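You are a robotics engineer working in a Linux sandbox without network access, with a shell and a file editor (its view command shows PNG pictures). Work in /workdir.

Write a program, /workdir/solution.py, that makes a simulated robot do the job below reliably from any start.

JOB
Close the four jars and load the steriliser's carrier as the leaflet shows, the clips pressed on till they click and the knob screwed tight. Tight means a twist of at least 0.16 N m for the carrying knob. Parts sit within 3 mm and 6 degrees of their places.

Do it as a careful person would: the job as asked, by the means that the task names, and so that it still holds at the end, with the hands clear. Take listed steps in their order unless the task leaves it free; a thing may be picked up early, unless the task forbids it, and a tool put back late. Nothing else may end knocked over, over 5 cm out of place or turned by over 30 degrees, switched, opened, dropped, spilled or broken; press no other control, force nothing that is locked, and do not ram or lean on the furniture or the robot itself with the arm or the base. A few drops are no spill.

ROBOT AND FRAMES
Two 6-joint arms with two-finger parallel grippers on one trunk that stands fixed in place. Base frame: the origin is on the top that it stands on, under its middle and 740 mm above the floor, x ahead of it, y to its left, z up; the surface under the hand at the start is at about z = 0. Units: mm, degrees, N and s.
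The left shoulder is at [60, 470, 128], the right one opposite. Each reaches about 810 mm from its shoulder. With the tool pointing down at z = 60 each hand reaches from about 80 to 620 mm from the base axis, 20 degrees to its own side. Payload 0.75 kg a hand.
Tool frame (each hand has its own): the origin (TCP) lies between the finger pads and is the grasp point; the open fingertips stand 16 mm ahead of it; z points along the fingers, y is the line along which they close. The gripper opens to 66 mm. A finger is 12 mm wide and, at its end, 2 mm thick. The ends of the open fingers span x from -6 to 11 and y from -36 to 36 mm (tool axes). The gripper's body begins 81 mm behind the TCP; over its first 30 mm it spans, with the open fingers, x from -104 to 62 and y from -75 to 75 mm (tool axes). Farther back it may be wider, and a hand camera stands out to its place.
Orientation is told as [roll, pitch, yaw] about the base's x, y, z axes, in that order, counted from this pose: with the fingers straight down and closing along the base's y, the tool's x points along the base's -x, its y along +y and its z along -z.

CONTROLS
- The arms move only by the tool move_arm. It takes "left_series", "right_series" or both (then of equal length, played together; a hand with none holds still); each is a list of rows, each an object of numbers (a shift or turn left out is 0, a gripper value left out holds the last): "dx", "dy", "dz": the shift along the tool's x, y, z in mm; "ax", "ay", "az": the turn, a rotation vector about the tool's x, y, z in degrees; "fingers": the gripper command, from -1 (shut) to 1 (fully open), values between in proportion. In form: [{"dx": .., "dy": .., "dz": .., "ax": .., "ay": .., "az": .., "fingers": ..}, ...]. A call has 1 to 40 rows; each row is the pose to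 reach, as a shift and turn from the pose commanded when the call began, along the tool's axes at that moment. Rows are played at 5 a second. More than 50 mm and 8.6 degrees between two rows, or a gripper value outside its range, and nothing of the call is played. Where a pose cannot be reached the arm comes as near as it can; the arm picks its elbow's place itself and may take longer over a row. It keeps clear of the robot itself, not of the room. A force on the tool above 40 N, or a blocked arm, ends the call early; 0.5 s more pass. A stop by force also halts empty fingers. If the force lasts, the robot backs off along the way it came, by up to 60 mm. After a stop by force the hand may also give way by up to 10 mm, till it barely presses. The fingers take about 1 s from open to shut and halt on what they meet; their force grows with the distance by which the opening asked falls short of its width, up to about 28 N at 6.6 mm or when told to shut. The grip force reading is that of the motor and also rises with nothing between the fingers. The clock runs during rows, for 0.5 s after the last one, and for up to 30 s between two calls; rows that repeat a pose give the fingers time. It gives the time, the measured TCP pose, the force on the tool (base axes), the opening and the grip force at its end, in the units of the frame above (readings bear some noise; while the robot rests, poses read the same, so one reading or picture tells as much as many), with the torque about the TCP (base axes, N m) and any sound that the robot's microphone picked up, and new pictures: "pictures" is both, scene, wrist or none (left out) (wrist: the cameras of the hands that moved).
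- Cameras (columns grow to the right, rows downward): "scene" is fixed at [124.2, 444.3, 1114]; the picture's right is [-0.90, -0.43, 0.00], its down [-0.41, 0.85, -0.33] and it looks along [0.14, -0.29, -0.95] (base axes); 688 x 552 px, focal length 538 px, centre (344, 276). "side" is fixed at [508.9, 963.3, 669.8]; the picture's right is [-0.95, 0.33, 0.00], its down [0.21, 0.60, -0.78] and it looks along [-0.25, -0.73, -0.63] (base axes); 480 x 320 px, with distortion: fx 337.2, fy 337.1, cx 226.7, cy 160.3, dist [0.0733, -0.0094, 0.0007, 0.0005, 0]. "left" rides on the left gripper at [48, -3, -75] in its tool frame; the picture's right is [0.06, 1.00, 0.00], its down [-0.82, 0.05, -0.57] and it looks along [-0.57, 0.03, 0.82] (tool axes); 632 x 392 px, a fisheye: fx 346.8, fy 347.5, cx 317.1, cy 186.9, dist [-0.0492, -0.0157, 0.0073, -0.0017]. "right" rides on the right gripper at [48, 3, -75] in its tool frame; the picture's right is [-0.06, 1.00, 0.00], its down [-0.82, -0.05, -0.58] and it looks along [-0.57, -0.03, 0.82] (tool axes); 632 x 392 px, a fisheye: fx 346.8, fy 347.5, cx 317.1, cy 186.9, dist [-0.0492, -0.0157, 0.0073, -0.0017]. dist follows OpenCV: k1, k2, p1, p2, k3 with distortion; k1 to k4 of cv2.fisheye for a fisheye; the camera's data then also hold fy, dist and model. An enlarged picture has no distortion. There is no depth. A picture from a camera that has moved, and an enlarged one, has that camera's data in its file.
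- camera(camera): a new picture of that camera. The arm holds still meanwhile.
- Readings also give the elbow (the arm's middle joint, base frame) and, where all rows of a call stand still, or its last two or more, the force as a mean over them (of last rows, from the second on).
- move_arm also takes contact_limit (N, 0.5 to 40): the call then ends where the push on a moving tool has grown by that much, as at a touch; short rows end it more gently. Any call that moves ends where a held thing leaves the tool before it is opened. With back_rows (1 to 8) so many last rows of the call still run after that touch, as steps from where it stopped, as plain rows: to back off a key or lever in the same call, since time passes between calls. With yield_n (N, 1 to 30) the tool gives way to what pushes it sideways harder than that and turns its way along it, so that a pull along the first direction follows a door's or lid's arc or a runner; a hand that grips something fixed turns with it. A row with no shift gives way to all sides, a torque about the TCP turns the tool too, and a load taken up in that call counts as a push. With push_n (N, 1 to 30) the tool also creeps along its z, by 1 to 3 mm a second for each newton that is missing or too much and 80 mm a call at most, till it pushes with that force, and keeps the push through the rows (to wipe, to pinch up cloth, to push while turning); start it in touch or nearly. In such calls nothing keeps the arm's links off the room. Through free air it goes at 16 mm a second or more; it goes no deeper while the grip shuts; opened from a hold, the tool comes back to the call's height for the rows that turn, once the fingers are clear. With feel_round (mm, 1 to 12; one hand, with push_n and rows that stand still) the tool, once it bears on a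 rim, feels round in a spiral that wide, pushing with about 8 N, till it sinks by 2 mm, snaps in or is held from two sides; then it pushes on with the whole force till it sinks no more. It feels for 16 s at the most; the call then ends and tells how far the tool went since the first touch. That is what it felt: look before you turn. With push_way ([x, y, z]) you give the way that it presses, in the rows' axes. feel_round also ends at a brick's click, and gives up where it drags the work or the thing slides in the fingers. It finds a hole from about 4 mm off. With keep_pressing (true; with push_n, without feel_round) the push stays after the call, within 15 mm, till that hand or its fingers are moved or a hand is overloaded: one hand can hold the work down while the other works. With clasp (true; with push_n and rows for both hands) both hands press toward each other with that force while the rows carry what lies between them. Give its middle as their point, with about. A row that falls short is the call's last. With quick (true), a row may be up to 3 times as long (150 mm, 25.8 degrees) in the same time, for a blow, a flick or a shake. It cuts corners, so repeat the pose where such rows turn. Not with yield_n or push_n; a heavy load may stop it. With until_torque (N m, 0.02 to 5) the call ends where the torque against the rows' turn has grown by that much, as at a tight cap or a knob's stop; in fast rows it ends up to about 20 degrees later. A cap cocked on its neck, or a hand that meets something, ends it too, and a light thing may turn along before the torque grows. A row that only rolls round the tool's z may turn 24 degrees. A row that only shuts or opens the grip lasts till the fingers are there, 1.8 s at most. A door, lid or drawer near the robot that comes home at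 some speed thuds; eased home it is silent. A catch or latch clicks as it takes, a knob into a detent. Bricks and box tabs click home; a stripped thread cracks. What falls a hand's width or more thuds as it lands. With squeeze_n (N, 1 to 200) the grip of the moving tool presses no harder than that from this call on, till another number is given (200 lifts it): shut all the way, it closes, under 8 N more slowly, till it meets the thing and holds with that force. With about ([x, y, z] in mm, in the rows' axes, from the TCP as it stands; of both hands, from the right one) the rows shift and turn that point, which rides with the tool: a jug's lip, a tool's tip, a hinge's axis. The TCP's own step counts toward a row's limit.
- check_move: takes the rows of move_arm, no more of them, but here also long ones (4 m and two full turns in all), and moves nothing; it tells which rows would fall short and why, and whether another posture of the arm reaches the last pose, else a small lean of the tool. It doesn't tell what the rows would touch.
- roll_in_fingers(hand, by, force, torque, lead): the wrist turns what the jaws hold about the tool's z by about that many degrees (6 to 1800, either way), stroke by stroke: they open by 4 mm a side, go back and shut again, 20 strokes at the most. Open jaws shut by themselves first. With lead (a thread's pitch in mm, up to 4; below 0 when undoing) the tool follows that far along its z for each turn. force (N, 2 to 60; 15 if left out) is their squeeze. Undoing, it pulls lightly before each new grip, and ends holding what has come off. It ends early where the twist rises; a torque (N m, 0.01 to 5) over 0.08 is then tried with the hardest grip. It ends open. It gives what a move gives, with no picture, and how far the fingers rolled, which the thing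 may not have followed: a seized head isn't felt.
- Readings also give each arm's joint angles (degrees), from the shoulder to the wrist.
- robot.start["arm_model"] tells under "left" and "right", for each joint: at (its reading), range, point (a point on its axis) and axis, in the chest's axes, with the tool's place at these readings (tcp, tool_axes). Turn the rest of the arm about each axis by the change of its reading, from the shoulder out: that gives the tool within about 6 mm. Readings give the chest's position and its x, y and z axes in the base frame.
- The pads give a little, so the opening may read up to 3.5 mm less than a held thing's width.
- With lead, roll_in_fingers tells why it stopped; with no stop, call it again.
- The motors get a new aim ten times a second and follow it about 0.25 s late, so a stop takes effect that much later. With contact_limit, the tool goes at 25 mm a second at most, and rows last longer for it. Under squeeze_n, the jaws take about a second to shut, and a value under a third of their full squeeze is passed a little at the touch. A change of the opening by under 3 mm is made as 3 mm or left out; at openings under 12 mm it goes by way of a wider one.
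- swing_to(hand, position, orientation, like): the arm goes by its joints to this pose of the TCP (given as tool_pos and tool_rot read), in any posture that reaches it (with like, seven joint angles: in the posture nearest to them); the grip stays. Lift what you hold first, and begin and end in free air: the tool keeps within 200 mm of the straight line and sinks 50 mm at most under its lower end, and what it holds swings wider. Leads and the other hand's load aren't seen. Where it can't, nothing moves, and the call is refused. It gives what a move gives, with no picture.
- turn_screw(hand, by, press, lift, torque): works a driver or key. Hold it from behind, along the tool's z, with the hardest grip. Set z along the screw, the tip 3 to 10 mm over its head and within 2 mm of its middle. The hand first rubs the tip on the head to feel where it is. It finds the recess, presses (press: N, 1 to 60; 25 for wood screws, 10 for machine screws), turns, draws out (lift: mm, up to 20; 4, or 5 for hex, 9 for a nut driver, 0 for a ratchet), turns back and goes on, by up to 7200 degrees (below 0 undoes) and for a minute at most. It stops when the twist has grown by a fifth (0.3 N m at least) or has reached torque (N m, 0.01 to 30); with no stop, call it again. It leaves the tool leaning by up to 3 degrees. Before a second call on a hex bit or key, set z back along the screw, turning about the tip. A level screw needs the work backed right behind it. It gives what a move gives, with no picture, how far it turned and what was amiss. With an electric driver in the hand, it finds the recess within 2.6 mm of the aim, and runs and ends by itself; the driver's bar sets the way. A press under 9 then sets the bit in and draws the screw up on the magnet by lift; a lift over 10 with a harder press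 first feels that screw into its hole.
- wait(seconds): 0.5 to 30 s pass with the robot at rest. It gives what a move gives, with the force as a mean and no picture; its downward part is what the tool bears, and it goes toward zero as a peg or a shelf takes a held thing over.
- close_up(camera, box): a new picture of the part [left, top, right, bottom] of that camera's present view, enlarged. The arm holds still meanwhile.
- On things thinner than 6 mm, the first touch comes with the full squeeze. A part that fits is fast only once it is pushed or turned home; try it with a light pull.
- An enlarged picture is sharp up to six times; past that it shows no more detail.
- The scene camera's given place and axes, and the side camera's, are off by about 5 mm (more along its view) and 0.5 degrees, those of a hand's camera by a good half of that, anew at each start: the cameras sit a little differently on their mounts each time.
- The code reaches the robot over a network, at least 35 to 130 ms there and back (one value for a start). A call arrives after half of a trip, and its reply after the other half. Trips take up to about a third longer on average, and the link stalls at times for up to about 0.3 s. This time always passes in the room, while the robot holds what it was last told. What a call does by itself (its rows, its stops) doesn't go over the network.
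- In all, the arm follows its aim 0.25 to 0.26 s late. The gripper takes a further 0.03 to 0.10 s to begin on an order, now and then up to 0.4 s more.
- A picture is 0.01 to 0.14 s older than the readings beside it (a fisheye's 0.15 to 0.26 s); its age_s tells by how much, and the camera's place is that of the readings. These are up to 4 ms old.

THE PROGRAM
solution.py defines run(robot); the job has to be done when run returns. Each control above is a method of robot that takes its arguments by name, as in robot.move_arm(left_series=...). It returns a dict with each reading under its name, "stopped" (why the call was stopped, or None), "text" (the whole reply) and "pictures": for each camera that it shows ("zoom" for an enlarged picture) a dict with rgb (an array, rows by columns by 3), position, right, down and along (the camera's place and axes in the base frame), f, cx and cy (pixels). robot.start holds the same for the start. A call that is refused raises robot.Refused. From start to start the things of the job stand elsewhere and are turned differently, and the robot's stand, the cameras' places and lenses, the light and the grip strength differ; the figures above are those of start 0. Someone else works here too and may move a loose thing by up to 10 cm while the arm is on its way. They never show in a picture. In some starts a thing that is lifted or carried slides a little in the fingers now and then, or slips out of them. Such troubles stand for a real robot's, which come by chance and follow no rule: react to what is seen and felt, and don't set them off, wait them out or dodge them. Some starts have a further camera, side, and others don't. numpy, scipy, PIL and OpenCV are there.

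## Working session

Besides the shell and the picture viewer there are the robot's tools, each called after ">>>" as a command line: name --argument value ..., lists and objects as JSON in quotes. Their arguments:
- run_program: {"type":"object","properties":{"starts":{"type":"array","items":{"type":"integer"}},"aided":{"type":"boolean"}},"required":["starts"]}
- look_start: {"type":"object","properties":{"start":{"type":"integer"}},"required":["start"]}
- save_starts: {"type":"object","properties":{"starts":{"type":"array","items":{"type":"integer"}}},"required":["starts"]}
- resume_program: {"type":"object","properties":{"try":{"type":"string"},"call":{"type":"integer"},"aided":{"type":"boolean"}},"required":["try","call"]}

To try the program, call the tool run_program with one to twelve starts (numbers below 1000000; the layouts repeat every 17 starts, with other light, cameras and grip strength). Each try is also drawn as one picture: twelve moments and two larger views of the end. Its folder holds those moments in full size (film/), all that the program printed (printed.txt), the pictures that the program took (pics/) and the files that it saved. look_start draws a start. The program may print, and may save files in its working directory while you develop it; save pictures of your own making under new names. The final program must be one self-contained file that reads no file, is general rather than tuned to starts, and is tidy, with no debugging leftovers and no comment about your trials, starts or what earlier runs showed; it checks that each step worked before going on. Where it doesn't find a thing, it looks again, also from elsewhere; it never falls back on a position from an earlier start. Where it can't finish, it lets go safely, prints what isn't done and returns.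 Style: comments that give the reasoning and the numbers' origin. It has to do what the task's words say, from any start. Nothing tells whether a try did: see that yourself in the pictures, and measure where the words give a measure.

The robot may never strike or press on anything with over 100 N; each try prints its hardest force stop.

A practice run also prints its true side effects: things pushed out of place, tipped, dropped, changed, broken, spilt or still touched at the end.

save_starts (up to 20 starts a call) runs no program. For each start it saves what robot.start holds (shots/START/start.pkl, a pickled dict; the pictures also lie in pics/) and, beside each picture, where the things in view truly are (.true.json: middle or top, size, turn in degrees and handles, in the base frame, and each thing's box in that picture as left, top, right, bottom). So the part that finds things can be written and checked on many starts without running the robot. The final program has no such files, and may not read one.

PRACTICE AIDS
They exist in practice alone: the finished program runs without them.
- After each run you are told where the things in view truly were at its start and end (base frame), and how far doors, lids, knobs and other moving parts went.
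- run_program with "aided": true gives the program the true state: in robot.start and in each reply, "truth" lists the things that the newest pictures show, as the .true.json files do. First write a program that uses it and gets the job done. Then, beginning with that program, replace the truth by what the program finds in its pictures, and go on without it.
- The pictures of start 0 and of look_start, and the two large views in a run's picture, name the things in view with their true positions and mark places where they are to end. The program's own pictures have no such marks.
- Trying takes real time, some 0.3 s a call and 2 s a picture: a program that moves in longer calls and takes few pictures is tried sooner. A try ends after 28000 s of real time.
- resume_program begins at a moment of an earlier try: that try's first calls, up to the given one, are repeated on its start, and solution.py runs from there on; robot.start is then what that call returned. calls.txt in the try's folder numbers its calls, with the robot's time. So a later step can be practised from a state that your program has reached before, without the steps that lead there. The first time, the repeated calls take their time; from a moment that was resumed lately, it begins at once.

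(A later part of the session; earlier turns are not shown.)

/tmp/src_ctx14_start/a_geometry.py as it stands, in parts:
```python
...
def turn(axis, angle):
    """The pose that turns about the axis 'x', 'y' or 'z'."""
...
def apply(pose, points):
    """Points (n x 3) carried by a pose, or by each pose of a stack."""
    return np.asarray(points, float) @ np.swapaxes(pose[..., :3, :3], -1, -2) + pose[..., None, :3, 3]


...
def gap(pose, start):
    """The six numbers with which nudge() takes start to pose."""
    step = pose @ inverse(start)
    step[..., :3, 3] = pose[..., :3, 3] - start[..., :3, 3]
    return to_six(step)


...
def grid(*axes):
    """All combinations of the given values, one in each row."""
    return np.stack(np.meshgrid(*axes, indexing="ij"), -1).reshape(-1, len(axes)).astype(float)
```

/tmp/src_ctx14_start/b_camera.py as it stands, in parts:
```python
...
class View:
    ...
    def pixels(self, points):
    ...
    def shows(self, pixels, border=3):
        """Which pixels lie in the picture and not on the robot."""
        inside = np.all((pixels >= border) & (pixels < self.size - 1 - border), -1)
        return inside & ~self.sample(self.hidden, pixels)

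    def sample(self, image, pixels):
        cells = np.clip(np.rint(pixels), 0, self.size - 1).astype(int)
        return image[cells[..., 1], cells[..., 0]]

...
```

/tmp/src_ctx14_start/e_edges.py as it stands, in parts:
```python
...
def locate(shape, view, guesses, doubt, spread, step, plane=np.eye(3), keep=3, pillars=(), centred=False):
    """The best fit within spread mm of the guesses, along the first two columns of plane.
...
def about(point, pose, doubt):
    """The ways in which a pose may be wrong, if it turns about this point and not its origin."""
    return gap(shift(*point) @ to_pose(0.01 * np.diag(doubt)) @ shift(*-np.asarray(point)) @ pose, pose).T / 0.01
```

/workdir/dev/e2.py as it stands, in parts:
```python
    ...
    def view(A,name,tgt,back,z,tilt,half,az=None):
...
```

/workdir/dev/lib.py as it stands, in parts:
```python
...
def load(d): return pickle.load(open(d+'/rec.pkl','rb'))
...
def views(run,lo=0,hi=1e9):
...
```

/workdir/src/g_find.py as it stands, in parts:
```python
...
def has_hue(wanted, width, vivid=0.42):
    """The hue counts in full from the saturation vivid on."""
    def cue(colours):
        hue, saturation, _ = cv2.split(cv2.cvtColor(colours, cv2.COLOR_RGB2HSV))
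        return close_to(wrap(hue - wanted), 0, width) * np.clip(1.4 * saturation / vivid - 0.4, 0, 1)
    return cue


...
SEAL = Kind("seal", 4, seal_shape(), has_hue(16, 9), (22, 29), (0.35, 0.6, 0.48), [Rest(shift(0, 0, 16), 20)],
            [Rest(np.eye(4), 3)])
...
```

```bash
cd /workdir && for s in 253 246 250 249 257 252; do echo "=== $s"; grep -n -E "TROUBLE" runs/039_start$s/out.txt | cut -c1-260; done
```

```text
=== 253
110:[130] TROUBLE the bean jar is not where it was ['  File "solution.py", line 2100, in look_at', '           ~~~~~~~~~~~~^^^^^^^^^^^^^^^^^^^^^^^^^^^^^', '    raise Lost(thing)']
212:[310] TROUBLE the right arm was stopped: stopped in row 10 (right hand): the held thing left the tool; the commanded pose is now the measured one ['  File "solution.py", line 1428, in go_by_joints', '    ~~~~~~^^^^^^^^^^^^^^^^^^^^^^^^^^^^^^^^^^^^^^^^^^^^',
213:[312] TROUBLE the seal is not where it was ['  File "solution.py", line 2642, in recover', '    ~~~~~~~~~~~~~~~~~^^', '    raise Lost(load.thing)']
249:[377] TROUBLE the right hand has met something ['  File "solution.py", line 534, in settle', '    ~~~~~~~~~~~~~~~^^^^^^^^^^^^^^^^^^^^^^^^^^^^^', '    raise Trouble(f"the {self.side} hand has met something")']
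282:[434] TROUBLE the right hand has met something ['  File "solution.py", line 534, in settle', '    ~~~~~~~~~~~~~~~^^^^^^^^^^^^^^^^^^^^^^^^^^^^^', '    raise Trouble(f"the {self.side} hand has met something")']
314:[493] TROUBLE the right hand has met something ['  File "solution.py", line 534, in settle', '    ~~~~~~~~~~~~~~~^^^^^^^^^^^^^^^^^^^^^^^^^^^^^', '    raise Trouble(f"the {self.side} hand has met something")']
318:[502] TROUBLE the right hand has met something ['  File "solution.py", line 534, in settle', '    ~~~~~~~~~~~~~~~^^^^^^^^^^^^^^^^^^^^^^^^^^^^^', '    raise Trouble(f"the {self.side} hand has met something")']
491:[809] TROUBLE the clip hangs askew ['  File "solution.py", line 2202, in carry', '    ~~~~~~~~~~^^', '    raise Trouble(f"the {self.thing.kind.name} hangs askew")']
498:[830] TROUBLE the right hand has met something ['  File "solution.py", line 2147, in close_in', '    ~~~~~~~~~~~~~~^^^^^^^^^^^^^^^^^^^^^^^^^^^^^^^^^^^^', '    raise Trouble(f"the {self.side} hand has met something")']
=== 246
435:[698] TROUBLE the clip sits askew ['  File "solution.py", line 2458, in mount', '    ~~~~~~~~~~~~~~~^^^^^^^^^^^^^^^^^^^^^^^^', '    raise Trouble("the clip sits askew")']
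487:[800] TROUBLE the left hand has met something ['  File "solution.py", line 2147, in close_in', '    ~~~~~~~~~~~~~~^^^^^^^^^^^^^^^^^^^^^^^^^^^^^^^^^^^^', '    raise Trouble(f"the {self.side} hand has met something")']
509:[836] TROUBLE the clip sits askew ['  File "solution.py", line 2458, in mount', '    ~~~~~~~~~~~~~~~^^^^^^^^^^^^^^^^^^^^^^^^', '    raise Trouble("the clip sits askew")']
=== 250
274:[424] TROUBLE the seal is not where it was ['  File "solution.py", line 2377, in fetch', '    ~~~~~~~~~^^^^^^^^^^^^^^^^^^^^^^^^', '    raise Lost(thing)']
473:[768] TROUBLE the clip hangs askew ['  File "solution.py", line 2139, in raise_load', '    ~~~~~~~~~~^^^^^^^^^^', '    raise Trouble(f"the {self.thing.kind.name} hangs askew")']
538:[887] TROUBLE the clip sits askew ['  File "solution.py", line 2458, in mount', '    ~~~~~~~~~~~~~~~^^^^^^^^^^^^^^^^^^^^^^^^', '    raise Trouble("the clip sits askew")']
=== 249
358:[576] TROUBLE the lid was missed ['  File "solution.py", line 2377, in fetch', '    ~~~~~~~~~^^^^^^^^^^^^^^^^^^^^^^^^', '    raise Trouble(f"the {thing.kind.name} was missed")']
362:[583] TROUBLE the lid is not where it was ['  File "solution.py", line 2100, in look_at', '           ~~~~~~~~~~~~^^^^^^^^^^^^^^^^^^^^^^^^^^^^^', '    raise Lost(thing)']
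=== 257
171:[232] TROUBLE the bean jar is not where it was ['  File "solution.py", line 2100, in look_at', '           ~~~~~~~~~~~~^^^^^^^^^^^^^^^^^^^^^^^^^^^^^', '    raise Lost(thing)']
320:[505] TROUBLE the right arm was stopped: stopped in row 10 (right hand): the held thing left the tool; the commanded pose is now the measured one ['  File "solution.py", line 1428, in go_by_joints', '    ~~~~~~^^^^^^^^^^^^^^^^^^^^^^^^^^^^^^^^^^^^^^^^^^^^',
321:[507] TROUBLE the lid is not where it was ['  File "solution.py", line 2642, in recover', '    ~~~~~~~~~~~~~~~~~^^', '    raise Lost(load.thing)']
=== 252
42:[53] TROUBLE the left camera's views of the carrier do not agree ['  File "solution.py", line 1578, in set_up', '    ~~~~~~~~~~~~~~~~~~~~~~~~~~~~~~~~~~~~~~~^^^^^^^^^^^^^^^', '    raise Trouble(f"the {arm.side} camera\'s views of the carrier do not agree")']
548:[869] TROUBLE the clip lies otherwise than was planned for ['  File "solution.py", line 2377, in fetch', '    ~~~~~~~~~^^^^^^^^^^^^^^^^^^^^^^^^', '    raise Trouble(f"the {thing.kind.name} lies otherwise than was planned for")']
```

```bash
cd /workdir && cp -r src /tmp/src_ctx15_start && cat > /tmp/t1.py <<'E'
exec(open('/workdir/dev/lib.py').read())
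import re
def tab_turn(view, pose):
    angles=np.arange(-180, 180, 1)
    turns = pose @ turn("z", angles)
    ring, tabs = (view.pixels(apply(turns, grid(*spans, [2.5]))) for spans in (([25.8], [0]), ([32, 35, 38], [-4, -2, 0, 2, 4])))
    hue = np.median(cv2.cvtColor(view.sample(view.colours, ring), cv2.COLOR_RGB2HSV)[..., 0])
    filled = np.mean(has_hue(hue, 6)(view.sample(view.colours, tabs)) * view.shows(tabs), 1)
    filled = ndimage.gaussian_filter1d(filled, 2, mode='wrap')
    return angles[filled.argmax()], filled.max(), filled[180]
n=0;A=[]
for run in sorted(glob.glob('/workdir/runs/03[89]_*')):
    run=run.split('/')[-1]
    L={}
    for l in open(f'/workdir/runs/{run}/out.txt'):
        m=re.match(r'\[(\d+)\] measure seal .*score (\S+) seen (\S+)',l)
        if m: L[int(m[1])]=(float(m[2]),float(m[3]))
    for call,v,pose,pil in views(run):
        if call in L and L[call][0]>0.48:
            a,mx,here=tab_turn(v,pose);n+=1
            if abs(a)>2 and mx>0.5:
                doubt=[3,3,2,1.5,1.5,4]
                t=pose@turn('z',a)
                f=locate(SEAL.shape, v, t @ turn("z", [0, -3, 3]), about(pose[:3,3], t, doubt), 1, 0.7, pillars=pil)
                print(run,call,L[call],a,'%.2f %.2f'%(mx,here),'-> %.2f'%f.score,gap(f.pose,pose))
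print(n)
E
time python3 /tmp/t1.py
```

```text
038_start240 264 (0.77, 0.99) 76 0.94 0.05 -> 0.97 [ 0.    0.02 -0.08 -0.2   0.51 75.85]
038_start240 269 (0.62, 0.65) 76 0.92 0.05 -> 0.97 [ 0.01  0.02 -0.07 -0.1   0.65 75.74]
038_start240 398 (0.75, 0.99) 76 0.93 0.06 -> 0.97 [-0.    0.02 -0.11 -0.2   0.49 75.34]
038_start240 403 (0.61, 0.64) 75 0.92 0.06 -> 0.97 [ 0.    0.02 -0.05 -0.16  0.7  75.22]
038_start240 481 (0.76, 1.0) 76 0.93 0.04 -> 0.97 [ 0.    0.02 -0.16  0.02  0.63 75.88]
038_start240 486 (0.62, 0.64) 74 0.93 0.04 -> 0.97 [-0.01  0.03 -0.09 -0.12  0.87 74.27]
038_start240 496 (0.7, 0.81) 76 0.94 0.06 -> 0.97 [ 0.01  0.   -0.03  0.16 -0.58 76.65]
038_start240 501 (0.67, 0.78) 77 0.94 0.05 -> 0.97 [ 0.    0.03  0.05 -0.11 -0.53 77.39]
038_start240 516 (0.78, 0.98) 86 0.93 0.09 -> 0.98 [ 0.    0.01  0.01 -0.42 -0.73 85.86]
038_start240 536 (0.74, 0.98) 92 0.93 0.03 -> 0.97 [ 0.02 -0.04 -0.12  0.19 -0.48 92.74]
038_start240 541 (0.67, 0.77) 94 0.94 0.03 -> 0.96 [-0.   -0.01  0.   -0.09 -0.7  94.61]
038_start240 557 (0.79, 0.93) 101 0.93 0.03 -> 0.97 [ -0.     0.04  -0.18   0.01   0.87 100.83]
038_start240 562 (0.74, 0.72) 102 0.92 0.02 -> 0.98 [  0.    -0.01   0.07  -0.1    0.84 101.54]
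038_start240 585 (0.74, 0.99) 107 0.94 0.00 -> 0.98 [  0.05   0.04  -0.19   0.07  -2.79 106.42]
038_start240 596 (0.7, 0.89) 105 0.92 0.00 -> 0.97 [  0.01   0.01  -0.04  -1.57  -1.   104.26]
038_start241 388 (0.98, 0.87) -3 0.74 0.68 -> 0.98 [ 0.   -0.    0.    0.01  0.01  0.01]
039_start246 294 (0.98, 0.69) 4 0.56 0.49 -> 0.99 [-0.    0.01 -0.03 -0.09  0.08  0.02]
039_start248 423 (0.78, 1.0) 8 0.92 0.54 -> 0.97 [-0.02 -0.02  0.05  0.04  0.02  7.48]
039_start248 437 (0.79, 1.0) 5 0.95 0.73 -> 0.97 [-0.    0.01 -0.02  0.05 -0.02  5.68]
753
real	0m35.154s
user	0m32.118s
sys	0m2.335s
```

```bash
cd /workdir && sed -n 205,330p runs/039_start253/out.txt | grep -v "  settle\|  down\|  lift" | cut -c1-220
```

```text
[303] measure seal moved [-0.12  0.05  0.42 -0.    0.03  0.04] score 0.98 seen 0.64
[304]   in 8 [-0.18 -0.39 -0.3 ]
[305]   in 0 [ 0.13 -0.28  0.59]
[306] gripped 4.8 33.3 skew 0
[309] in hand seal [ 0.43  0.37 -0.32  0.36 -0.14  0.82] score 0.99 0.99 seen 0.41 open 4.8 slide [-0.59  0.4   0.23  0.36 -0.2   0.82] 
[310] TROUBLE the right arm was stopped: stopped in row 10 (right hand): the held thing left the tool; the commanded pose is now the measured one ['  File "solution.py", line 1428, in go_by_joints', '    ~~~~~~^^^^^^^^^^
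[312] TROUBLE the seal is not where it was ['  File "solution.py", line 2642, in recover', '    ~~~~~~~~~~~~~~~~~^^', '    raise Lost(load.thing)']
[312] STEP BACK
[313] look_around [ 299.64 -464.46    0.  ] ['seal']
[317]   found seal ['[ 190. -490.    1.] 0.75/0.96', '[ 247. -404.   17.] 0.76/0.95', '[ 234. -323.   17.] 0.63/0.77']
[323] EXAMINE seal [ 189.96 -489.87    1.4 ] {0} [] score 0.94 [ 190.69 -484.77   -0.79    0.4    -0.05  -68.21] 0.38319341383602207
[323]    truth rubber seal [271.0, -489.0, 32.0] -163.0 0 [30.0, 34.0]
[323] plan [('right', 0, 0, [370.0, -92.0])] 1.45
[328] measure seal moved [ 3.37 -1.45 -0.13  0.14 -0.64  0.65] score 0.98 seen 1.00
[333] measure seal moved [ 0.39  0.24  0.1  -0.    0.04 -0.02] score 0.98 seen 0.67
[334]   in 8 [ 0.27 -0.26  1.16]
[335]   in 0 [0.24 0.07 0.11]
[336] gripped 8.9 33.2 skew 0
[339] in hand seal [ 0.16  0.4  -0.15  0.03  0.12  0.3 ] score 0.99 0.99 seen 0.49 open 8.9 slide [ 0.34  0.22 -0.74  0.03 -0.27  0.3 ] 
[343] measure damson jar moved [-0.22  1.02 -0.53  0.01  0.12 -0.86] score 0.85 seen 0.85
[346] in hand seal [ 0.03 -0.14 -0.    0.03  0.04 -0.12] score 0.99 0.99 seen 0.49 open 8.9 slide [ 0.37  0.15 -0.72  0.05 -0.24  0.19] 
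[358] measure seal moved [ 0.05 -0.41  0.41 -1.11  0.85 -0.15] score 0.98 seen 0.97
[358] LET GO seal [ 0.67 -0.36  1.05] -0.32048852435622166 1.426882404755881
[358]    truth rubber seal [205.0, -248.0, 18.0] -164.0 0 [16.0, 20.0]
[363]   press [1.35 0.72 0.17] [3.5, 4.2, 11.8] None None
[364]   press [1.27 0.64 0.19] [5.4, 5.5, 19.6] None None
[365]   press [1.19 0.43 0.08] [3.5, 4.1, 29.0] None None
[369] measure seal moved [-0.56 -0.18 -0.68  1.02 -0.53  0.18] score 0.98 seen 1.00
[369] PRESSED [ 0.14 -0.1   0.38] -0.13269519842964428 0.35874229288658327
[369]    truth rubber seal [205.0, -248.0, 18.0] -164.0 0 [16.0, 20.0]
[369] PLACED seal [ 0.14 -0.1   0.38] -0.13269519842964428 0.35874229288658327 t 634.8
[369]    truth rubber seal [205.0, -248.0, 18.0] -164.0 0 [16.0, 20.0]
[369] plan [('right', 0, 0, [370.0, 4.0])] 1.94
[373] measure seal moved [ 0.52  0.45  0.67 -0.71  0.64  0.08] score 0.97 seen 1.00
[376] REFUSED swing_to it found no way there; nothing moved
[377] TROUBLE the right hand has met something ['  File "solution.py", line 534, in settle', '    ~~~~~~~~~~~~~~~^^^^^^^^^^^^^^^^^^^^^^^^^^^^^', '    raise Trouble(f"the {self.side} hand has met something")']
[377] plan [('right', 80, 0, [463.0, -93.0])] 1.73
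[382] measure seal moved [ 4.84 -1.61 -0.25  0.03  0.18  0.57] score 0.97 seen 0.80
[387] measure seal moved [ 0.04  0.1   0.03 -0.   -0.06  0.03] score 0.96 seen 0.78
[388]   in 8 [0.58 0.02 1.02]
[389]   in 0 [-1.17  0.98  0.8 ]
[392] gripped 4.4 33.1 skew 0
[395] in hand seal [-0.86  0.37 -0.21  0.19 -0.15 -1.51] score 0.98 0.98 seen 0.62 open 4.4 slide [ 0.28  0.38  0.51  0.19 -0.16 -1.51] 
[399] measure bean jar moved [-0.24 -0.76  0.11 -0.33  0.29 -1.44] score 0.77 seen 0.71
[402] in hand seal [ 0.01  0.06  0.22 -0.03  0.78 -1.1 ] score 0.94 0.96 seen 0.62 open 4.4 slide [ 0.72  0.41  0.7   0.15  0.62 -2.61] 
[412] measure seal moved [ 0.08  0.94 -1.67  1.4   0.9  -1.11] score 0.97 seen 0.85
[412] LET GO seal [-0.33  1.22  1.33] -0.9862605507948956 1.744530797762362
[412]    truth rubber seal [205.0, -248.0, 18.0] -164.0 0 [16.0, 20.0]
[417]   press [0.59 0.84 0.28] [4.0, 4.0, 10.7] None None
[418]   press [ 0.8   0.71 -0.02] [-5.3, -4.5, 13.9] None None
[419]   press [ 0.96  0.63 -0.1 ] [1.3, 3.5, 28.1] None None
[423] measure seal moved [-0.51 -0.48 -1.21 -1.53 -0.79 -0.14] score 0.97 seen 0.88
[423] PRESSED [-0.34  0.52  0.12] -1.129581827866616 0.14966987008529647
[423]    truth rubber seal [205.0, -248.0, 18.0] -164.0 0 [16.0, 20.0]
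[423] PLACED seal [-0.34  0.52  0.12] -1.129581827866616 0.14966987008529647 t 712.4
[423]    truth rubber seal [205.0, -248.0, 18.0] -164.0 0 [16.0, 20.0]
[423] plan [('right', 0, 0, [370.0, 4.0])] 1.91
[427] measure seal moved [-0.02  0.13 -0.01 -0.08  0.07 -0.04] score 0.97 seen 0.99
[430] REFUSED swing_to it found no way there; nothing moved
[433] REFUSED swing_to it found no way there; nothing moved
[434] TROUBLE the right hand has met something ['  File "solution.py", line 534, in settle', '    ~~~~~~~~~~~~~~~^^^^^^^^^^^^^^^^^^^^^^^^^^^^^', '    raise Trouble(f"the {self.side} hand has met something")']
[434] plan [('right', 81, 15, [466.0, 1.0])] 2.72
[439] measure seal moved [ 7.14  4.32 -0.27  0.01 -0.62  0.73] score 0.98 seen 0.84
[444] measure seal moved [-0.09  0.08  0.12  0.05 -0.03  0.02] score 0.98 seen 0.77
[445]   in 8 [ 0.12 -0.1   0.59]
[446]   in 0 [-0.37  0.36 -0.01]
[447] gripped 4.4 32.9 skew 0
[450] in hand seal [ 2.66  0.33 -0.63  2.23 -0.26 -3.57] score 0.63 0.97 seen 0.62 open 4.4 slide [ 2.72  0.41  0.59  2.22 -0.43 -3.58] WIDE !
[455] measure cherry jar moved [-1.18  0.68 -0.88 -0.06  0.11 -0.53] score 0.89 seen 0.62
[458] in hand seal [-0.65 -0.06 -0.36  0.11 -1.87  0.47] score 0.94 0.97 seen 0.61 open 4.1 slide [ 2.03  0.39  0.38  2.4  -2.29 -3.07] 
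[468] measure seal moved [-1.17  0.06 -1.12 -0.03  0.2  -0.51] score 0.98 seen 0.92
[468] LET GO seal [-0.64  0.7   1.88] -0.4812645602961254 0.3856628977903383
[468]    truth rubber seal [205.0, -248.0, 18.0] -164.0 0 [16.0, 20.0]
[474]   press [-0.03  1.07  2.13] [15.4, 16.9, 3.4] None None
[475]   press [-0.33  0.85  1.1 ] [7.7, 9.6, 9.2] None None
[476]   press [-1.73 -0.48  1.15] [7.7, 7.5, 18.2] None None
[481] measure seal moved [-1.22 -1.01 -0.75  1.03 -0.29 -0.35] score 0.98 seen 0.85
[481] PRESSED [-2.22  0.83  1.13] -0.8328967675657566 1.2048164289930232
[481]    truth rubber seal [205.0, -248.0, 18.0] -164.0 0 [16.0, 20.0]
[481] PLACED seal [-2.22  0.83  1.13] -0.8328967675657566 1.2048164289930232 t 803.3
[481]    truth rubber seal [205.0, -248.0, 18.0] -164.0 0 [16.0, 20.0]
[481] plan [('right', 0, 0, [370.0, 4.0])] 1.91
[486] measure seal moved [-0.18  0.05  0.14  0.08  0.07  0.08] score 0.97 seen 1.00
[489] REFUSED swing_to it found no way there; nothing moved
[492] REFUSED swing_to it found no way there; nothing moved
[493] TROUBLE the right hand has met something ['  File "solution.py", line 534, in settle', '    ~~~~~~~~~~~~~~~^^^^^^^^^^^^^^^^^^^^^^^^^^^^^', '    raise Trouble(f"the {self.side} hand has met something")']
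[493] plan [('right', 0, 0, [370.0, 4.0])] 2.31
[498] measure seal moved [ 0.16  0.04 -0.22 -0.08 -0.02 -0.11] score 0.97 seen 1.00
[501] REFUSED swing_to it found no way there; nothing moved
[502] TROUBLE the right hand has met something ['  File "solution.py", line 534, in settle', '    ~~~~~~~~~~~~~~~^^^^^^^^^^^^^^^^^^^^^^^^^^^^^', '    raise Trouble(f"the {self.side} hand has met something")']
[502] plan [('right', 1, 10, [190.0, 80.0]), ('right', 95, 0, [370.0, 4.0])] 3.0
[507] measure seal moved [-0.2  -0.41  0.27  0.46  0.25  0.08] score 0.97 seen 1.00
[512] measure seal moved [-0.01  0.18 -0.04  0.04  0.01 -0.06] score 0.97 seen 0.68
[513]   in 8 [0.15 0.05 0.67]
[514]   in 0 [0.42 0.59 0.79]
[515] gripped 8.9 32.6 skew 0
[518] in hand seal [ 0.81  0.53  0.06 -0.    0.33  0.48] score 0.98 0.99 seen 0.50 open 8.9 slide [0.27 0.24 1.01 0.   0.2  0.48] 
[522] in hand seal [-0.14 -0.27  0.41  0.06 -0.45 -0.21] score 0.99 0.99 seen 0.50 open 8.9 slide [ 0.23  0.12  1.14  0.06 -0.25  0.28] 
```

```bash
cd /workdir && cat dev/calls.py; python3 - <<'E'
exec(open('/workdir/dev/lib.py').read())
st,calls,S=load('runs/039_start253')
for i in range(371,378):
    n,k,r=calls[i]
    kk={a:(b if not a.endswith('series') else (len(b),{x:round(y,2) for x,y in b[-1].items()})) for a,b in k.items()}
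    print(i+1,n,kk)
    if isinstance(r,dict) and 'right_tool_pos' in r: print('    ',r['right_tool_pos'],r['right_tool_rot'],r['right_joint angles'],r['right_wrist_force'],r.get('stopped'),r['text'][:200] if n=='move_arm' else '')
    else: print('    ',r if not isinstance(r,dict) else '')
E
```

```text
exec(open('dev/lib.py').read())
st,calls,S=load('runs/'+sys.argv[1]);side=sys.argv[2];name=sys.argv[3]
for i in range(int(sys.argv[4])-1,int(sys.argv[5])):
    n,k,r=calls[i]
    if not isinstance(r,dict) or side+'_tool_pos' not in r: print(i+1,n,r if not isinstance(r,dict) else '');continue
    rows=k.get(side+'_series')
    j=[t for t in r.get('truth') or [] if name in t['name']]
    print(i+1,n,len(rows) if rows else '',r[side+'_tool_pos'],r[side+'_tool_rot'],np.array(r[side+'_joint angles'])[[0,1,3,4,5,6]],r[side+'_wrist_force'],r[side+'_grip_width'],r['stopped'] and r['stopped'][:18],r.get('heard') or '',j and j[0]['centre'])
    if rows and len(sys.argv)>6: print('     ',np.array([[x[a] for a in ('dx','dy','dz','ax','ay','az')] for x in rows])[:int(sys.argv[6])].round(1).tolist())
372 wait {'seconds': 0.5}
     [210.0, -522.8, 104.2] [1.3, 1.0, 25.3] [-19.5, -33.4, 0.0, 144.4, 0.2, 70.7, -44.9] [5.0, -1.1, 2.5] None 
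373 close_up {'camera': 'right', 'box': [252, 0, 491, 238]}
     
374 move_arm {'right_series': (17, {'dx': -0.61, 'dy': -0.56, 'dz': 62.77, 'ax': 1.39, 'ay': 1.15, 'az': 90.14})}
     [210.5, -522.8, 42.7] [-2.4, 0.9, -64.8] [-18.2, -24.4, 0.0, 152.1, -1.2, 54.7, 47.3] [1.3, -0.1, 4.3] None t: 648.4
left_tool_pos: [59.5, 640.1, 273.6]
left_tool_rot: [0.3, 0.2, 90.1]
left_wrist_force: [-0.6, 0.6, -0.5]
left_wrist_torque: [-0.03, -0.03, 0.01]
left_grip_width: 65.9
left_finger_force: 0.1
le
375 swing_to {'hand': 'right', 'position': [210.24152868583946, -524.0959635303108, 45.62304768319245], 'orientation': [-2.3048777030498315, 0.08462467380254134, -63.39899241927559], 'like': [-17.855846348597716, -25.461617105469223, 0.0, 152.09361613768226, -1.8947723328841408, 55.08753535547925, 46.64925157327114]}
     [209.4, -523.5, 43.8] [-2.4, 0.7, -63.8] [-18.2, -24.9, 0.0, 152.2, -1.4, 54.9, 46.3] [6.7, -2.5, -2.6] None 
376 swing_to {'hand': 'right', 'position': [210.54959809034344, -523.0446509517202, 36.70123526508331], 'orientation': [-2.0379020912303876, 0.8134245615624266, -65.44835626381328], 'like': [-18.41468831000935, -23.53767773778486, 0.0, 152.89986326214859, -0.9981697564873033, 52.68760196150018, 47.63846330781805]}
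     ('refused', 'it found no way there; nothing moved')
377 move_arm {'right_series': (3, {'dx': 0.79, 'dy': 1.1, 'dz': 8.89, 'ax': -0.28, 'ay': 0.81, 'az': 2.02})}
     [210.2, -523.5, 39.3] [-2.2, 0.5, -64.7] [-18.2, -24.0, 0.0, 152.7, -1.4, 53.4, 47.2] [-1.4, -0.3, 2.1] None t: 650.4
left_tool_pos: [59.5, 640.1, 273.6]
left_tool_rot: [0.3, 0.2, 90.1]
left_wrist_force: [-0.9, 0.5, -0.3]
left_wrist_torque: [-0.02, 0.03, -0.03]
left_grip_width: 65.9
left_finger_force: 0.0
le
378 swing_to {'hand': 'right', 'position': [212.8571147807396, -524.7186551596055, 41.33032883647161], 'orientation': [-1.827225456035075, 0.03376789145232415, -64.76440817090234], 'like': [-18.179278193004922, -24.349592820459108, 0.0, 152.3349629283406, -1.5341255260761342, 53.37516294835446, 47.5144631390618]}
     [209.9, -523.2, 38.8] [-2.4, 0.5, -64.7] [-18.0, -23.9, 0.0, 152.7, -1.5, 53.3, 47.7] [0.3, -0.2, -0.6] None 
```

```bash
cd /workdir && python3 - <<'E'
exec(open('/workdir/dev/lib.py').read())
st,calls,S=load('runs/039_start253')
for i in (376,433,492,501):
    n,k,r=calls[i]
    print(i+1,[l for l in r['text'].splitlines() if not l.startswith(('left_','right_','chest','truth','t:'))][:3])
    print(r['right_joint angles'],r['right_tool_pos'],r['right_tool_rot'])
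E
grep -c "REFUSED" runs/03[789]_*/out.txt | grep -v ":0"
```

```text
377 ["right hand out of reach, approached as far as the arm can: row 3 (row 3: the arm would meet the robot's body; short by 3.0 mm and 1.0 degrees)", "right joints allow a turn about the tool's z of: [120.0, -220.0]"]
[-18.2, -24.0, 0.0, 152.7, -1.4, 53.4, 47.2] [210.2, -523.5, 39.3] [-2.2, 0.5, -64.7]
434 ["right hand out of reach, approached as far as the arm can: row 3 (row 3: the arm would meet the robot's body; short by 3.0 mm and 1.0 degrees)", "right joints allow a turn about the tool's z of: [120.0, -220.0]"]
[-18.2, -23.9, 0.0, 152.5, -1.3, 53.5, 47.1] [211.2, -523.5, 40.1] [-2.2, 0.6, -64.6]
493 ["right hand out of reach, approached as far as the arm can: row 3 (row 3: the arm would meet the robot's body; short by 4.0 mm and 1.0 degrees)", "right joints allow a turn about the tool's z of: [120.0, -220.0]"]
[-18.0, -23.9, 0.0, 152.5, -1.4, 53.5, 47.1] [211.3, -523.2, 39.7] [-2.3, 0.6, -64.4]
502 ["right hand out of reach, approached as far as the arm can: row 3 (row 3: the arm would meet the robot's body; short by 4.0 mm and 1.0 degrees)", "right joints allow a turn about the tool's z of: [120.0, -100.0]"]
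[-18.1, -24.3, 0.0, 152.6, -1.4, 53.5, 47.2] [210.8, -523.4, 40.3] [-2.1, 0.4, -64.5]
runs/037_start225/out.txt:1
runs/039_start253/out.txt:6
```

```bash
cd /workdir && sed -n 455,520p runs/039_start253/out.txt | grep -v "  settle\|  down\|  lift" | cut -c1-220; echo; sed -n 410,530p runs/039_start246/out.txt | grep -v "  settle\|  lift" | cut -c1-220
```

```text
[749] measure clip moved [-0.04  0.44  0.16 -0.02  0.05 -1.26] score 0.70 seen 0.60
[750]   in 8 [-0.73  0.52 -0.72]
[751]   in 0 [ 0.08 -0.08  0.21]
[752] gripped 26.6 33.1 skew 0
[755] in hand clip [ 0.14 -0.03 -0.02 -0.03  0.08  0.47] score 0.78 0.76 seen 0.24 open 26.6 slide [ 1.13  0.02  0.15 -0.03  0.18  0.47] 
[759] measure seal moved [-0.32 -0.49 -0.68  0.03 -0.01  0.17] score 0.77 seen 1.00
[762] in hand clip [ 0.08  0.   -0.05 -0.01  0.29  0.  ] score 0.82 0.76 seen 0.24 open 26.6 slide [ 1.16  0.02  0.07 -0.04  0.47  0.47] 
[774] measure clip moved [-1.36  2.06 -0.43 -0.38  0.49 -0.61] score 0.69 seen 1.00
[774] LET GO clip [-1.36 -1.16  1.45] -0.6961657016641993 0.4309817969268288
[774]    truth spring clip [373.0, -2.0, 100.0] 89.0 0 [83.0, 117.0]
[776] measure seal moved [-1.    0.65 -0.88  0.02  0.27  0.49] score 0.92 seen 0.41
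[776] CLIP [-0.92  0.51  1.45] -0.6961657016641993 0.4309817969268288
[781]   press [ 1.32 -1.11  3.37] [5.7, -4.8, 11.7] None None
[782]   press [ 0.99 -0.91  3.35] [-5.4, 7.7, 8.2] None None
[783]   press [ 1.09 -1.03  3.39] [-2.8, 4.6, 14.4] None None
[784]   press [ 0.73 -0.23  2.38] [-4.9, 8.5, 15.7] None snap
[784]   press [ 0.73 -0.23  2.38] [-4.9, 8.5, 15.7] None snap
[785] PLACED clip [-0. -0.  0.] 0.0 0.0 t 1228.5
[785]    truth spring clip [374.0, -2.0, 99.0] 89.0 0 [82.0, 116.0]
[785] plan [('right', 4, 45, [190.0, 80.0]), ('right', 10, 15, [462.0, -92.0])] 3.41
[793] measure clip moved [ 0.24 -0.14 -0.06 -0.11  0.33  0.46] score 0.69 seen 1.00
[798] measure clip moved [-0.13  0.02 -0.08  0.09  0.05  1.3 ] score 0.71 seen 0.61
[799]   in 8 [-0.01  0.16  0.27]
[800]   in 0 [ 0.66 -0.53  0.08]
[801] gripped 26.6 32.8 skew 0
[804] in hand clip [ 0.01  0.06 -0.04  0.02  0.06 -0.5 ] score 0.77 0.85 seen 0.24 open 26.6 slide [-0.75  0.01 -0.47  0.02 -0.06 -0.5 ] 
[809] in hand clip [ 1.46 -0.11  4.46  0.03 13.17 -0.33] score 0.36 0.65 seen 0.32 open 26.6 slide [-1.73 -0.13  2.72 -0.01 13.11 -0.82] WIDE !
[809] TROUBLE the clip hangs askew ['  File "solution.py", line 2202, in carry', '    ~~~~~~~~~~^^', '    raise Trouble(f"the {self.thing.kind.name} hangs askew")']
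[816] plan [('right', 7, 60, [190.0, 160.0]), ('left', 11, 30, [463.0, -0.0])] 4.5
[821] measure clip moved [ 0.34  0.13  0.28 -0.18  0.11 -0.24] score 0.80 seen 1.00
[826] measure clip moved [-0.04  0.25 -0.03  0.03  0.14  0.06] score 0.79 seen 1.00
[827]   in 8 [1.63 1.02 1.45]
[828]   in 0 [1.44 1.85 5.86]
[830] TROUBLE the right hand has met something ['  File "solution.py", line 2147, in close_in', '    ~~~~~~~~~~~~~~^^^^^^^^^^^^^^^^^^^^^^^^^^^^^^^^^^^^', '    raise Trouble(f"the {self.side} hand has met something")']
[830] plan [('right', 5, 45, [190.0, 80.0]), ('right', 10, 15, [462.0, -92.0])] 3.44
[836] measure clip moved [ 0.99  2.57 -0.33  0.2   0.12  0.22] score 0.67 seen 1.00
[841] measure clip moved [ 0.01 -0.24  0.01  0.01  0.02  0.08] score 0.67 seen 1.00
[842]   in 8 [0.4  0.05 0.34]
[843]   in 0 [-0.13 -0.8   0.21]
[844] gripped 26.6 33.4 skew 0
[847] in hand clip [-0.15  0.11 -0.38 -0.08  0.18  0.11] score 0.74 0.75 seen 0.79 open 26.6 slide [ 0.45  0.08 -0.14 -0.08  0.21  0.11] 
[852] in hand clip [ 0.92 -0.1   2.91  0.04 -0.36  0.02] score 0.47 0.75 seen 0.84 open 26.6 slide [ 1.43 -0.01  2.73 -0.04 -0.15  0.13] WIDE !
[857] plan [('right', 10, 15, [462.0, -92.0])] 1.19
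[861] measure clip moved [ 0.32 -0.03 -1.65  0.65 -0.13 -0.7 ] score 0.75 seen 1.00
[866] measure clip moved [ 0.22  0.35 -0.33  0.11 -0.13  0.03] score 0.74 seen 1.00
[867]   in 8 [ 0.57 -0.06 -0.61]
[868]   in 0 [-0.94  1.23  1.32]
[871] gripped 12.9 33.1 skew 0
[874] in hand clip [-0.58 -0.01 -0.12  0.01 -0.22 -0.36] score 0.70 0.75 seen 0.60 open 12.9 slide [ 0.49  0.    0.21  0.01  0.01 -0.36] 

[656]   press [ 0.59 -1.19  2.4 ] [1.6, -2.7, 17.7] None snap
[656]   press [ 0.59 -1.19  2.4 ] [1.6, -2.7, 17.7] None snap
[657] PLACED clip [0. 0. 0.] 0.0 0.0 t 1038.2
[657]    truth spring clip [336.0, 104.0, 99.0] 88.0 0 [82.0, 116.0]
[657] plan [('right', 6, 60, [329.0, 18.0])] 2.78
[665] measure clip moved [ 0.47 -1.12  0.2   0.38  0.5   0.1 ] score 0.70 seen 1.00
[670] measure clip moved [ 0.11  0.31  0.21 -0.03  0.   -0.  ] score 0.72 seen 0.55
[671]   in 8 [ 0.45 -0.04  0.68]
[672]   in 0 [ 0.47  0.23 -0.17]
[673] gripped 26.8 31.1 skew 0
[676] in hand clip [-0.37 -0.01 -0.16  0.02 -0.34  0.11] score 0.72 0.78 seen 0.24 open 26.8 slide [ 0.1   0.01 -1.11  0.02 -0.34  0.11] 
[681] measure seal moved [ 0.29 -0.8  -0.17  0.01 -0.02  1.24] score 0.57 seen 1.00
[683] measure seal moved [-0.39  0.03 -0.77  0.13 -0.03 -0.37] score 0.53 seen 1.00
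[686] in hand clip [-0.06  0.    0.03  0.01  0.03 -0.03] score 0.75 0.76 seen 0.23 open 26.8 slide [ 0.04  0.01 -1.09  0.03 -0.31  0.08] 
[689]   down 17.1 [ 0.42 -0.55 17.94] [-0.3, 1.4, 3.7] None None
[690]   down 7.8 [ 0.95 -0.68  9.35] [0.3, 1.6, 2.0] None None
[691]   down -1.5 [1.7  0.3  2.68] [-0.9, 3.5, 6.4] None None
[696] measure clip moved [ 0.7  -0.26 -0.69  0.09  0.56  0.2 ] score 0.74 seen 1.00
[696] LET GO clip [0.73 2.69 1.82] 0.07388120197688863 0.14424378388644193
[696]    truth spring clip [336.0, 104.0, 99.0] 88.0 0 [82.0, 116.0]
[698] measure seal moved [ 0.03  0.66 -0.1   0.   -0.02 -0.11] score 0.97 seen 0.11
[698] CLIP [0.73 2.69 1.82] 0.07388120197688863 0.14424378388644193
[698] TROUBLE the clip sits askew ['  File "solution.py", line 2458, in mount', '    ~~~~~~~~~~~~~~~^^^^^^^^^^^^^^^^^^^^^^^^', '    raise Trouble("the clip sits askew")']
[698] plan [('left', 8, 0, [329.0, 18.0])] 1.12
[706] measure clip moved [-0.05 -0.3   0.09  1.18  0.41  0.02] score 0.76 seen 1.00
[711] measure clip moved [ 0.38 -0.03 -0.1   0.04 -0.08 -0.07] score 0.80 seen 1.00
[712]   in 8 [-0.08  0.03  0.97]
[713]   in 0 [-2.62 -1.05 -0.92]
[716] gripped 13.2 31.0 skew 0
[720] in hand clip [ 0.14  0.11 -0.47 -0.47 -0.43 -0.17] score 0.78 0.80 seen 0.70 open 13.2 slide [ 0.36  0.05 -0.54 -0.47 -0.52 -0.17] 
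[723] measure seal moved [ 0.16  1.15 -0.63  0.01  0.01 -1.1 ] score 0.80 seen 0.70
[726] in hand clip [ 0.13 -0.02 -0.18 -0.08 -0.24 -0.  ] score 0.79 0.80 seen 0.70 open 13.2 slide [ 0.53  0.02 -0.72 -0.55 -0.76 -0.17] 
[729]   down 17.1 [-0.37 -0.37 17.92] [10.9, -18.0, 4.5] None None
[730]   down 7.8 [-0.49 -0.08  6.74] [11.6, -19.1, 2.2] None None
[731]   down -1.5 [-0.28 -0.27  2.76] [9.6, -16.6, 4.6] None None
[736] measure clip moved [-0.08  0.35 -0.14 -0.12  0.91  0.04] score 0.80 seen 1.00
[736] LET GO clip [-1.22 -0.2   1.98] 0.014335703603762795 0.6628579161677334
[736]    truth spring clip [336.0, 104.0, 99.0] 88.0 0 [82.0, 116.0]
[738] measure seal moved [-1.18 -0.19 -0.37 -0.06  0.07 -1.08] score 0.79 seen 0.59
[738] CLIP [-0.75  0.7   1.98] 0.014335703603762795 0.6628579161677334
[743]   press [0.12 0.17 3.72] [8.1, -14.2, 5.3] None None
[744]   press [-0.31  0.6   3.63] [-1.6, 3.0, 0.4] None None
[745]   press [-0.31  0.6   3.43] [7.6, -11.8, 11.7] None None
[746]   press [-0.31  0.7   3.23] [0.6, -2.1, 10.2] None None
[747]   press [-0.94  1.01  2.13] [6.1, -10.0, 17.9] None snap
[747]   press [-0.94  1.01  2.13] [6.1, -10.0, 17.9] None snap
[748] PLACED clip [ 0. -0.  0.] 0.0 0.0 t 1174.4
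[748]    truth spring clip [336.0, 104.0, 99.0] 88.0 0 [82.0, 116.0]
[748] plan [('right', 7, 60, [110.0, -120.0]), ('left', 10, 15, [422.0, 19.0])] 3.76
[756] measure clip moved [-0.39 -0.64  0.21 -0.37  0.08 -1.63] score 0.70 seen 1.00
[761] measure clip moved [-0.22 -0.11 -0.25  0.14  0.09 -0.03] score 0.72 seen 1.00
[762]   in 8 [-0.11  1.36  1.38]
[763]   in 0 [ 0.13 -1.19  0.09]
[764] gripped 26.9 31.2 skew 0
[767] in hand clip [ 0.02  0.02  0.05 -0.19 -0.1   0.03] score 0.86 0.86 seen 0.86 open 26.9 slide [ 1.16 -0.01 -0.01 -0.19 -0.21  0.03] 
[772] in hand clip [ 0.13 -0.01 -0.02 -0.01 -0.57  0.  ] score 0.83 0.84 seen 0.86 open 26.9 slide [ 1.38 -0.02 -0.11 -0.19 -0.78  0.03] 
[777]   down -1.5 [ 0.99  0.28 -0.89] [0.8, 1.7, 4.2] None None
[779] plan [('left', 10, 15, [422.0, 19.0])] 1.3
[789] measure clip moved [ 1.53 -0.1  -1.54 -0.11  0.21 -0.04] score 0.69 seen 1.00
[796] measure clip moved [-0.15  0.19 -0.07  0.23 -0.17  0.08] score 0.73 seen 0.92
[797]   in 8 [-0.43  0.07  0.17]
[798]   in 0 [-0.41 -3.78  4.87]
[800] TROUBLE the left hand has met something ['  File "solution.py", line 2147, in close_in', '    ~~~~~~~~~~~~~~^^^^^^^^^^^^^^^^^^^^^^^^^^^^^^^^^^^^', '    raise Trouble(f"the {self.side} hand has met something")']
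[800] plan [('left', 10, 15, [425.0, 112.0])] 1.61
[804] measure clip moved [ 0.08 -0.31  0.05  0.36 -0.31  0.16] score 0.72 seen 1.00
[809] measure clip moved [-0.23  0.46  0.03  0.01 -0.16 -0.05] score 0.74 seen 0.92
[810]   in 8 [-1.45 -1.13  1.59]
[811]   in 0 [ 0.23  0.48 -1.43]
[812] gripped 13.1 31.0 skew 0
[815] in hand clip [ 0.39  0.03 -0.59  0.35  0.36  0.18] score 0.74 0.75 seen 0.54 open 13.1 slide [-0.23  0.08 -2.12  0.35  0.44  0.18] 
[819] measure seal moved [ 0.   -1.41 -1.01  0.13 -0.24 -0.4 ] score 0.77 seen 0.68
[822] in hand clip [ 0.25 -0.03 -0.11  0.07  0.07 -0.  ] score 0.77 0.76 seen 0.54 open 13.1 slide [ 0.    0.06 -2.22  0.42  0.51  0.18] 
[827]   down 17.1 [ 0.43  0.66 16.61] [0.9, -0.6, 3.8] None None
[828]   down 7.8 [0.97 0.46 7.54] [1.2, -1.1, 3.6] None None
[829]   down -1.5 [ 0.92 -0.06  3.2 ] [3.9, -1.8, 12.8] None None
[834] measure clip moved [-3.16  3.23  1.61  0.56  0.05  3.44] score 0.75 seen 1.00
[834] LET GO clip [-1.71 -2.31  3.8 ] 3.5175354900166127 0.437285066340739
[834]    truth spring clip [429.0, 103.0, 100.0] -87.0 0 [83.0, 117.0]
[836] measure seal moved [-1.47  0.51 -0.48  0.06 -0.13  0.94] score 0.78 seen 0.64
[836] CLIP [-2.06 -0.31  3.8 ] 3.5175354900166127 0.437285066340739
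[836] TROUBLE the clip sits askew ['  File "solution.py", line 2458, in mount', '    ~~~~~~~~~~~~~~~^^^^^^^^^^^^^^^^^^^^^^^^', '    raise Trouble("the clip sits askew")']
[836] plan [('left', 8, 0, [423.0, 112.0])] 1.07
[840] measure clip moved [ 0.37 -1.28 -2.38 -0.16  0.34  0.26] score 0.79 seen 1.00
[845] measure clip moved [-0.35 -0.02  0.55 -0.03  0.27 -0.38] score 0.82 seen 1.00
[846]   in 8 [ 0.81  0.17 -0.38]
[847]   in 0 [ 0.6   0.08 -0.06]
[848] gripped 13.2 31.0 skew 0
[852] in hand clip [-0.01  0.1  -0.72 -0.25 -0.06 -0.13] score 0.76 0.76 seen 0.69 open 13.2 slide [-0.38  0.07 -0.71 -0.25  0.2  -0.13] 
[855] measure seal moved [ 0.27  0.55 -0.86 -0.   -0.05  0.93] score 0.76 seen 0.69
[858] in hand clip [ 0.02 -0.05 -0.1   0.04  0.2   0.05] score 0.78 0.77 seen 0.69 open 13.2 slide [-0.39  0.02 -0.81 -0.21  0.39 -0.09] 
[863]   down 17.1 [ 0.26 -0.18 18.71] [12.7, -12.8, 2.2] None None
[864]   down 7.8 [ 0.15 -0.03  9.51] [12.1, -12.6, 1.9] None None
[865]   down -1.5 [ 1.05 -0.53  2.3 ] [5.2, -5.3, 14.2] None None
[870] measure clip moved [-1.92  1.29  0.37  0.47  0.97  0.38] score 0.82 seen 1.00
[870] LET GO clip [-1.3  -0.62  1.81] 0.3260364732289531 0.5126060181904382
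[870]    truth spring clip [428.0, 103.0, 100.0] -90.0 0 [83.0, 117.0]
[872] measure seal moved [-0.46  0.1  -0.37 -0.05 -0.01  1.09] score 0.81 seen 0.61
```

```bash
cd /workdir && python3 - <<'E'
exec(open('/workdir/dev/lib.py').read())
st,calls,S=load('runs/039_start252')
last=None
for i,(n,k,r) in enumerate(calls[:70]):
    if not isinstance(r,dict): continue
    c=[t for t in r.get('truth') or [] if 'carrier' in t['name']]
    if c and (last is None or c[0]['centre']!=last):
        last=c[0]['centre'];print(i+1,n,r.get('t'),c[0]['centre'],c[0]['yaw'])
        for j in range(max(0,i-4),i+1):
            rr=calls[j][2]
            if 'left_tool_pos' in rr: print('    ',j+1,calls[j][0],rr['t'],rr['left_tool_pos'],rr['right_tool_pos'],rr['left_wrist_force'],rr['stopped'])
st,calls,S=load('runs/039_start257')
for i,(n,k,r) in enumerate(calls):
    if isinstance(r,dict) and r.get('stopped'): print(i+1,n,r['t'],r['stopped'][:150])
E
sed -n 255,285p runs/039_start250/out.txt | grep -v "  settle\|  lift" | cut -c1-200; sed -n 350,372p runs/039_start249/out.txt | grep -v "  settle\|  lift" | cut -c1-200
```

```text
1 swing_to 0.8 [327.0, -4.0, 74.0] -93.0
     1 swing_to 0.8 [325.2, 136.9, 216.3] [316.1, -156.8, 217.2] [5.8, -7.1, 5.0] None
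32 move_arm 61.6 [260.0, 14.0, 74.0] -94.0
     29 move_arm 56.5 [200.5, 81.9, 214.3] [-192.3, -590.4, 257.2] [0.9, -9.0, 2.3] None
     30 wait 57.5 [200.5, 82.0, 214.2] [-192.3, -590.4, 257.2] [0.4, -8.6, 2.4] None
     32 move_arm 61.6 [427.6, 61.7, 155.1] [-192.3, -590.4, 257.2] [-13.9, 8.4, -1.6] None
505 move_arm 861.1 stopped in row 10 (right hand): the held thing left the tool; the commanded pose is now the measured one
797 swing_to 1285.6 stopped (left hand): the force on the tool passed its limit at 40 N (the readings are from after the stop); the commanded pose is now the measured one
1055 move_arm 1751.7 stopped in row 2 (right hand): the torque grew by the amount asked; the commanded pose is now the measured one
[383] PLACED seal [-1.11  0.68  0.63] -1.564074672697842 0.21344335013221635 t 621.7
[383]    truth rubber seal [293.0, 89.0, 92.0] 132.0 0 [90.0, 94.0]
[383] plan [('right', 0, 0, [150.0, 80.0]), ('left', 0, 0, [405.0, 82.0])] 2.35
[388] measure seal moved [-5.26 -0.3  -0.74 -0.01 -0.63 -0.55] score 0.98 seen 0.96
[395] measure seal moved [ 0.34 -0.5   0.14 -0.   -0.03 -0.03] score 0.97 seen 0.64
[396]   in 8 [0.01 0.06 0.7 ]
[397]   in 0 [-0.01 -0.15 -0.44]
[398] gripped 8.9 26.8 skew 0
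[401] in hand seal [-0.03 -0.04 -0.59  0.01  0.41 -0.11] score 0.99 0.98 seen 0.45 open 8.9 slide [ 0.09  0.03 -1.27  0.01  0.53 -0.11] 
[406] in hand seal [ 0.05  0.09 -0.07 -0.02  0.02  0.07] score 0.98 0.98 seen 0.45 open 8.9 slide [ 0.14  0.07 -1.33 -0.01  0.54 -0.04] 
[409]   down -1.5 [ 0.25 -0.4   1.76] [0.7, 4.2, 10.5] None None
[411] plan [('left', 0, 0, [405.0, 82.0])] 1.1
[419] measure seal moved [ 0.56  0.24 -0.39  0.3   0.66  0.72] score 0.98 seen 1.00
[424] measure seal moved [-0.19 -0.07 -0.01  0.    0.   -0.84] score 0.02 seen 0.68
[424] TROUBLE the seal is not where it was ['  File "solution.py", line 2377, in fetch', '    ~~~~~~~~~^^^^^^^^^^^^^^^^^^^^^^^^', '    raise Lost(thing)']
[424] look_around [154.64  80.23   0.  ] ['seal']
[428]   found seal ['[179. 134.   1.] 0.93/0.96']
[434] EXAMINE seal [179.42 134.08   1.4 ] {0} [] score 0.95 [176.01 133.29  -0.89   0.18   0.41 -21.49] 0.44657629187560255
[434]    truth rubber seal [166.0, 135.0, 2.0] -22.0 0 [0.0, 4.0]
[434] plan [('left', 0, 0, [405.0, 82.0])] 1.51
[438] measure seal moved [-0.32  0.36  0.56 -0.09  0.44 -0.11] score 0.98 seen 1.00
[443] measure seal moved [-0.34  0.37  0.16  0.01 -0.01  0.05] score 0.99 seen 0.67
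[444]   in 8 [-0.15  0.04  0.44]
[445]   in 0 [-0.3   0.42  1.14]
[446] gripped 8.9 26.6 skew 0
[561]    truth glass lid [343.0, -4.0, 95.0] -99.0 0 [87.0, 104.0]
[561] plan [('left', 4, 20, [447.0, -17.0])] 1.31
[566] measure lid moved [-1.25 -0.1  -0.17 -0.01  0.12  0.24] score 0.90 seen 1.00
[571] measure lid moved [ 0.01  0.16  0.01  0.05 -0.    0.83] score 0.89 seen 1.00
[572]   in 8 [ 0.15 -0.33  0.38]
[573]   in 0 [-0.03 -0.59  0.14]
[574] gripped 0.0 26.2 skew 0
[576] TROUBLE the lid was missed ['  File "solution.py", line 2377, in fetch', '    ~~~~~~~~~^^^^^^^^^^^^^^^^^^^^^^^^', '    raise Trouble(f"the {thing.kind.name} was missed")']
[576] plan [('left', 3, 20, [447.0, -17.0])] 1.32
[581] measure lid moved [-14.29  -8.61   2.35  -0.03  -0.05   0.  ] score 0.08 seen 1.00
[583] measure lid moved [-15.31   2.73   0.64   0.04   0.1   -0.  ] score 0.11 seen 1.00
[583] TROUBLE the lid is not where it was ['  File "solution.py", line 2100, in look_at', '           ~~~~~~~~~~~~^^^^^^^^^^^^^^^^^^^^^^^^^^^^^', '    raise Lost(thing)']
[583] look_around [360.04 421.27   0.  ] ['lid']
[586]   found lid ['[323. 478.   9.] 0.70/0.80']
[592] EXAMINE lid [323.17 478.32   8.5 ] {0} [] score 0.91 [323.03 478.58  -0.35  -0.01   0.09  -1.47] 0.08732737302947656
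[592]    truth glass lid [314.0, 493.0, 9.0] -138.0 0 [0.0, 17.0]
[592] plan [('left', 5, 30, [447.0, -17.0])] 1.55
[596] measure lid moved [-0.02  0.32  0.41 -0.    0.11 -0.  ] score 0.97 seen 1.00
[601] measure lid moved [-0.17 -0.02 -0.23  0.02 -0.01 -0.  ] score 0.97 seen 1.00
[602]   in 8 [ 0.25 -1.56 -0.12]
[603]   in 0 [0.48 1.59 0.24]
```

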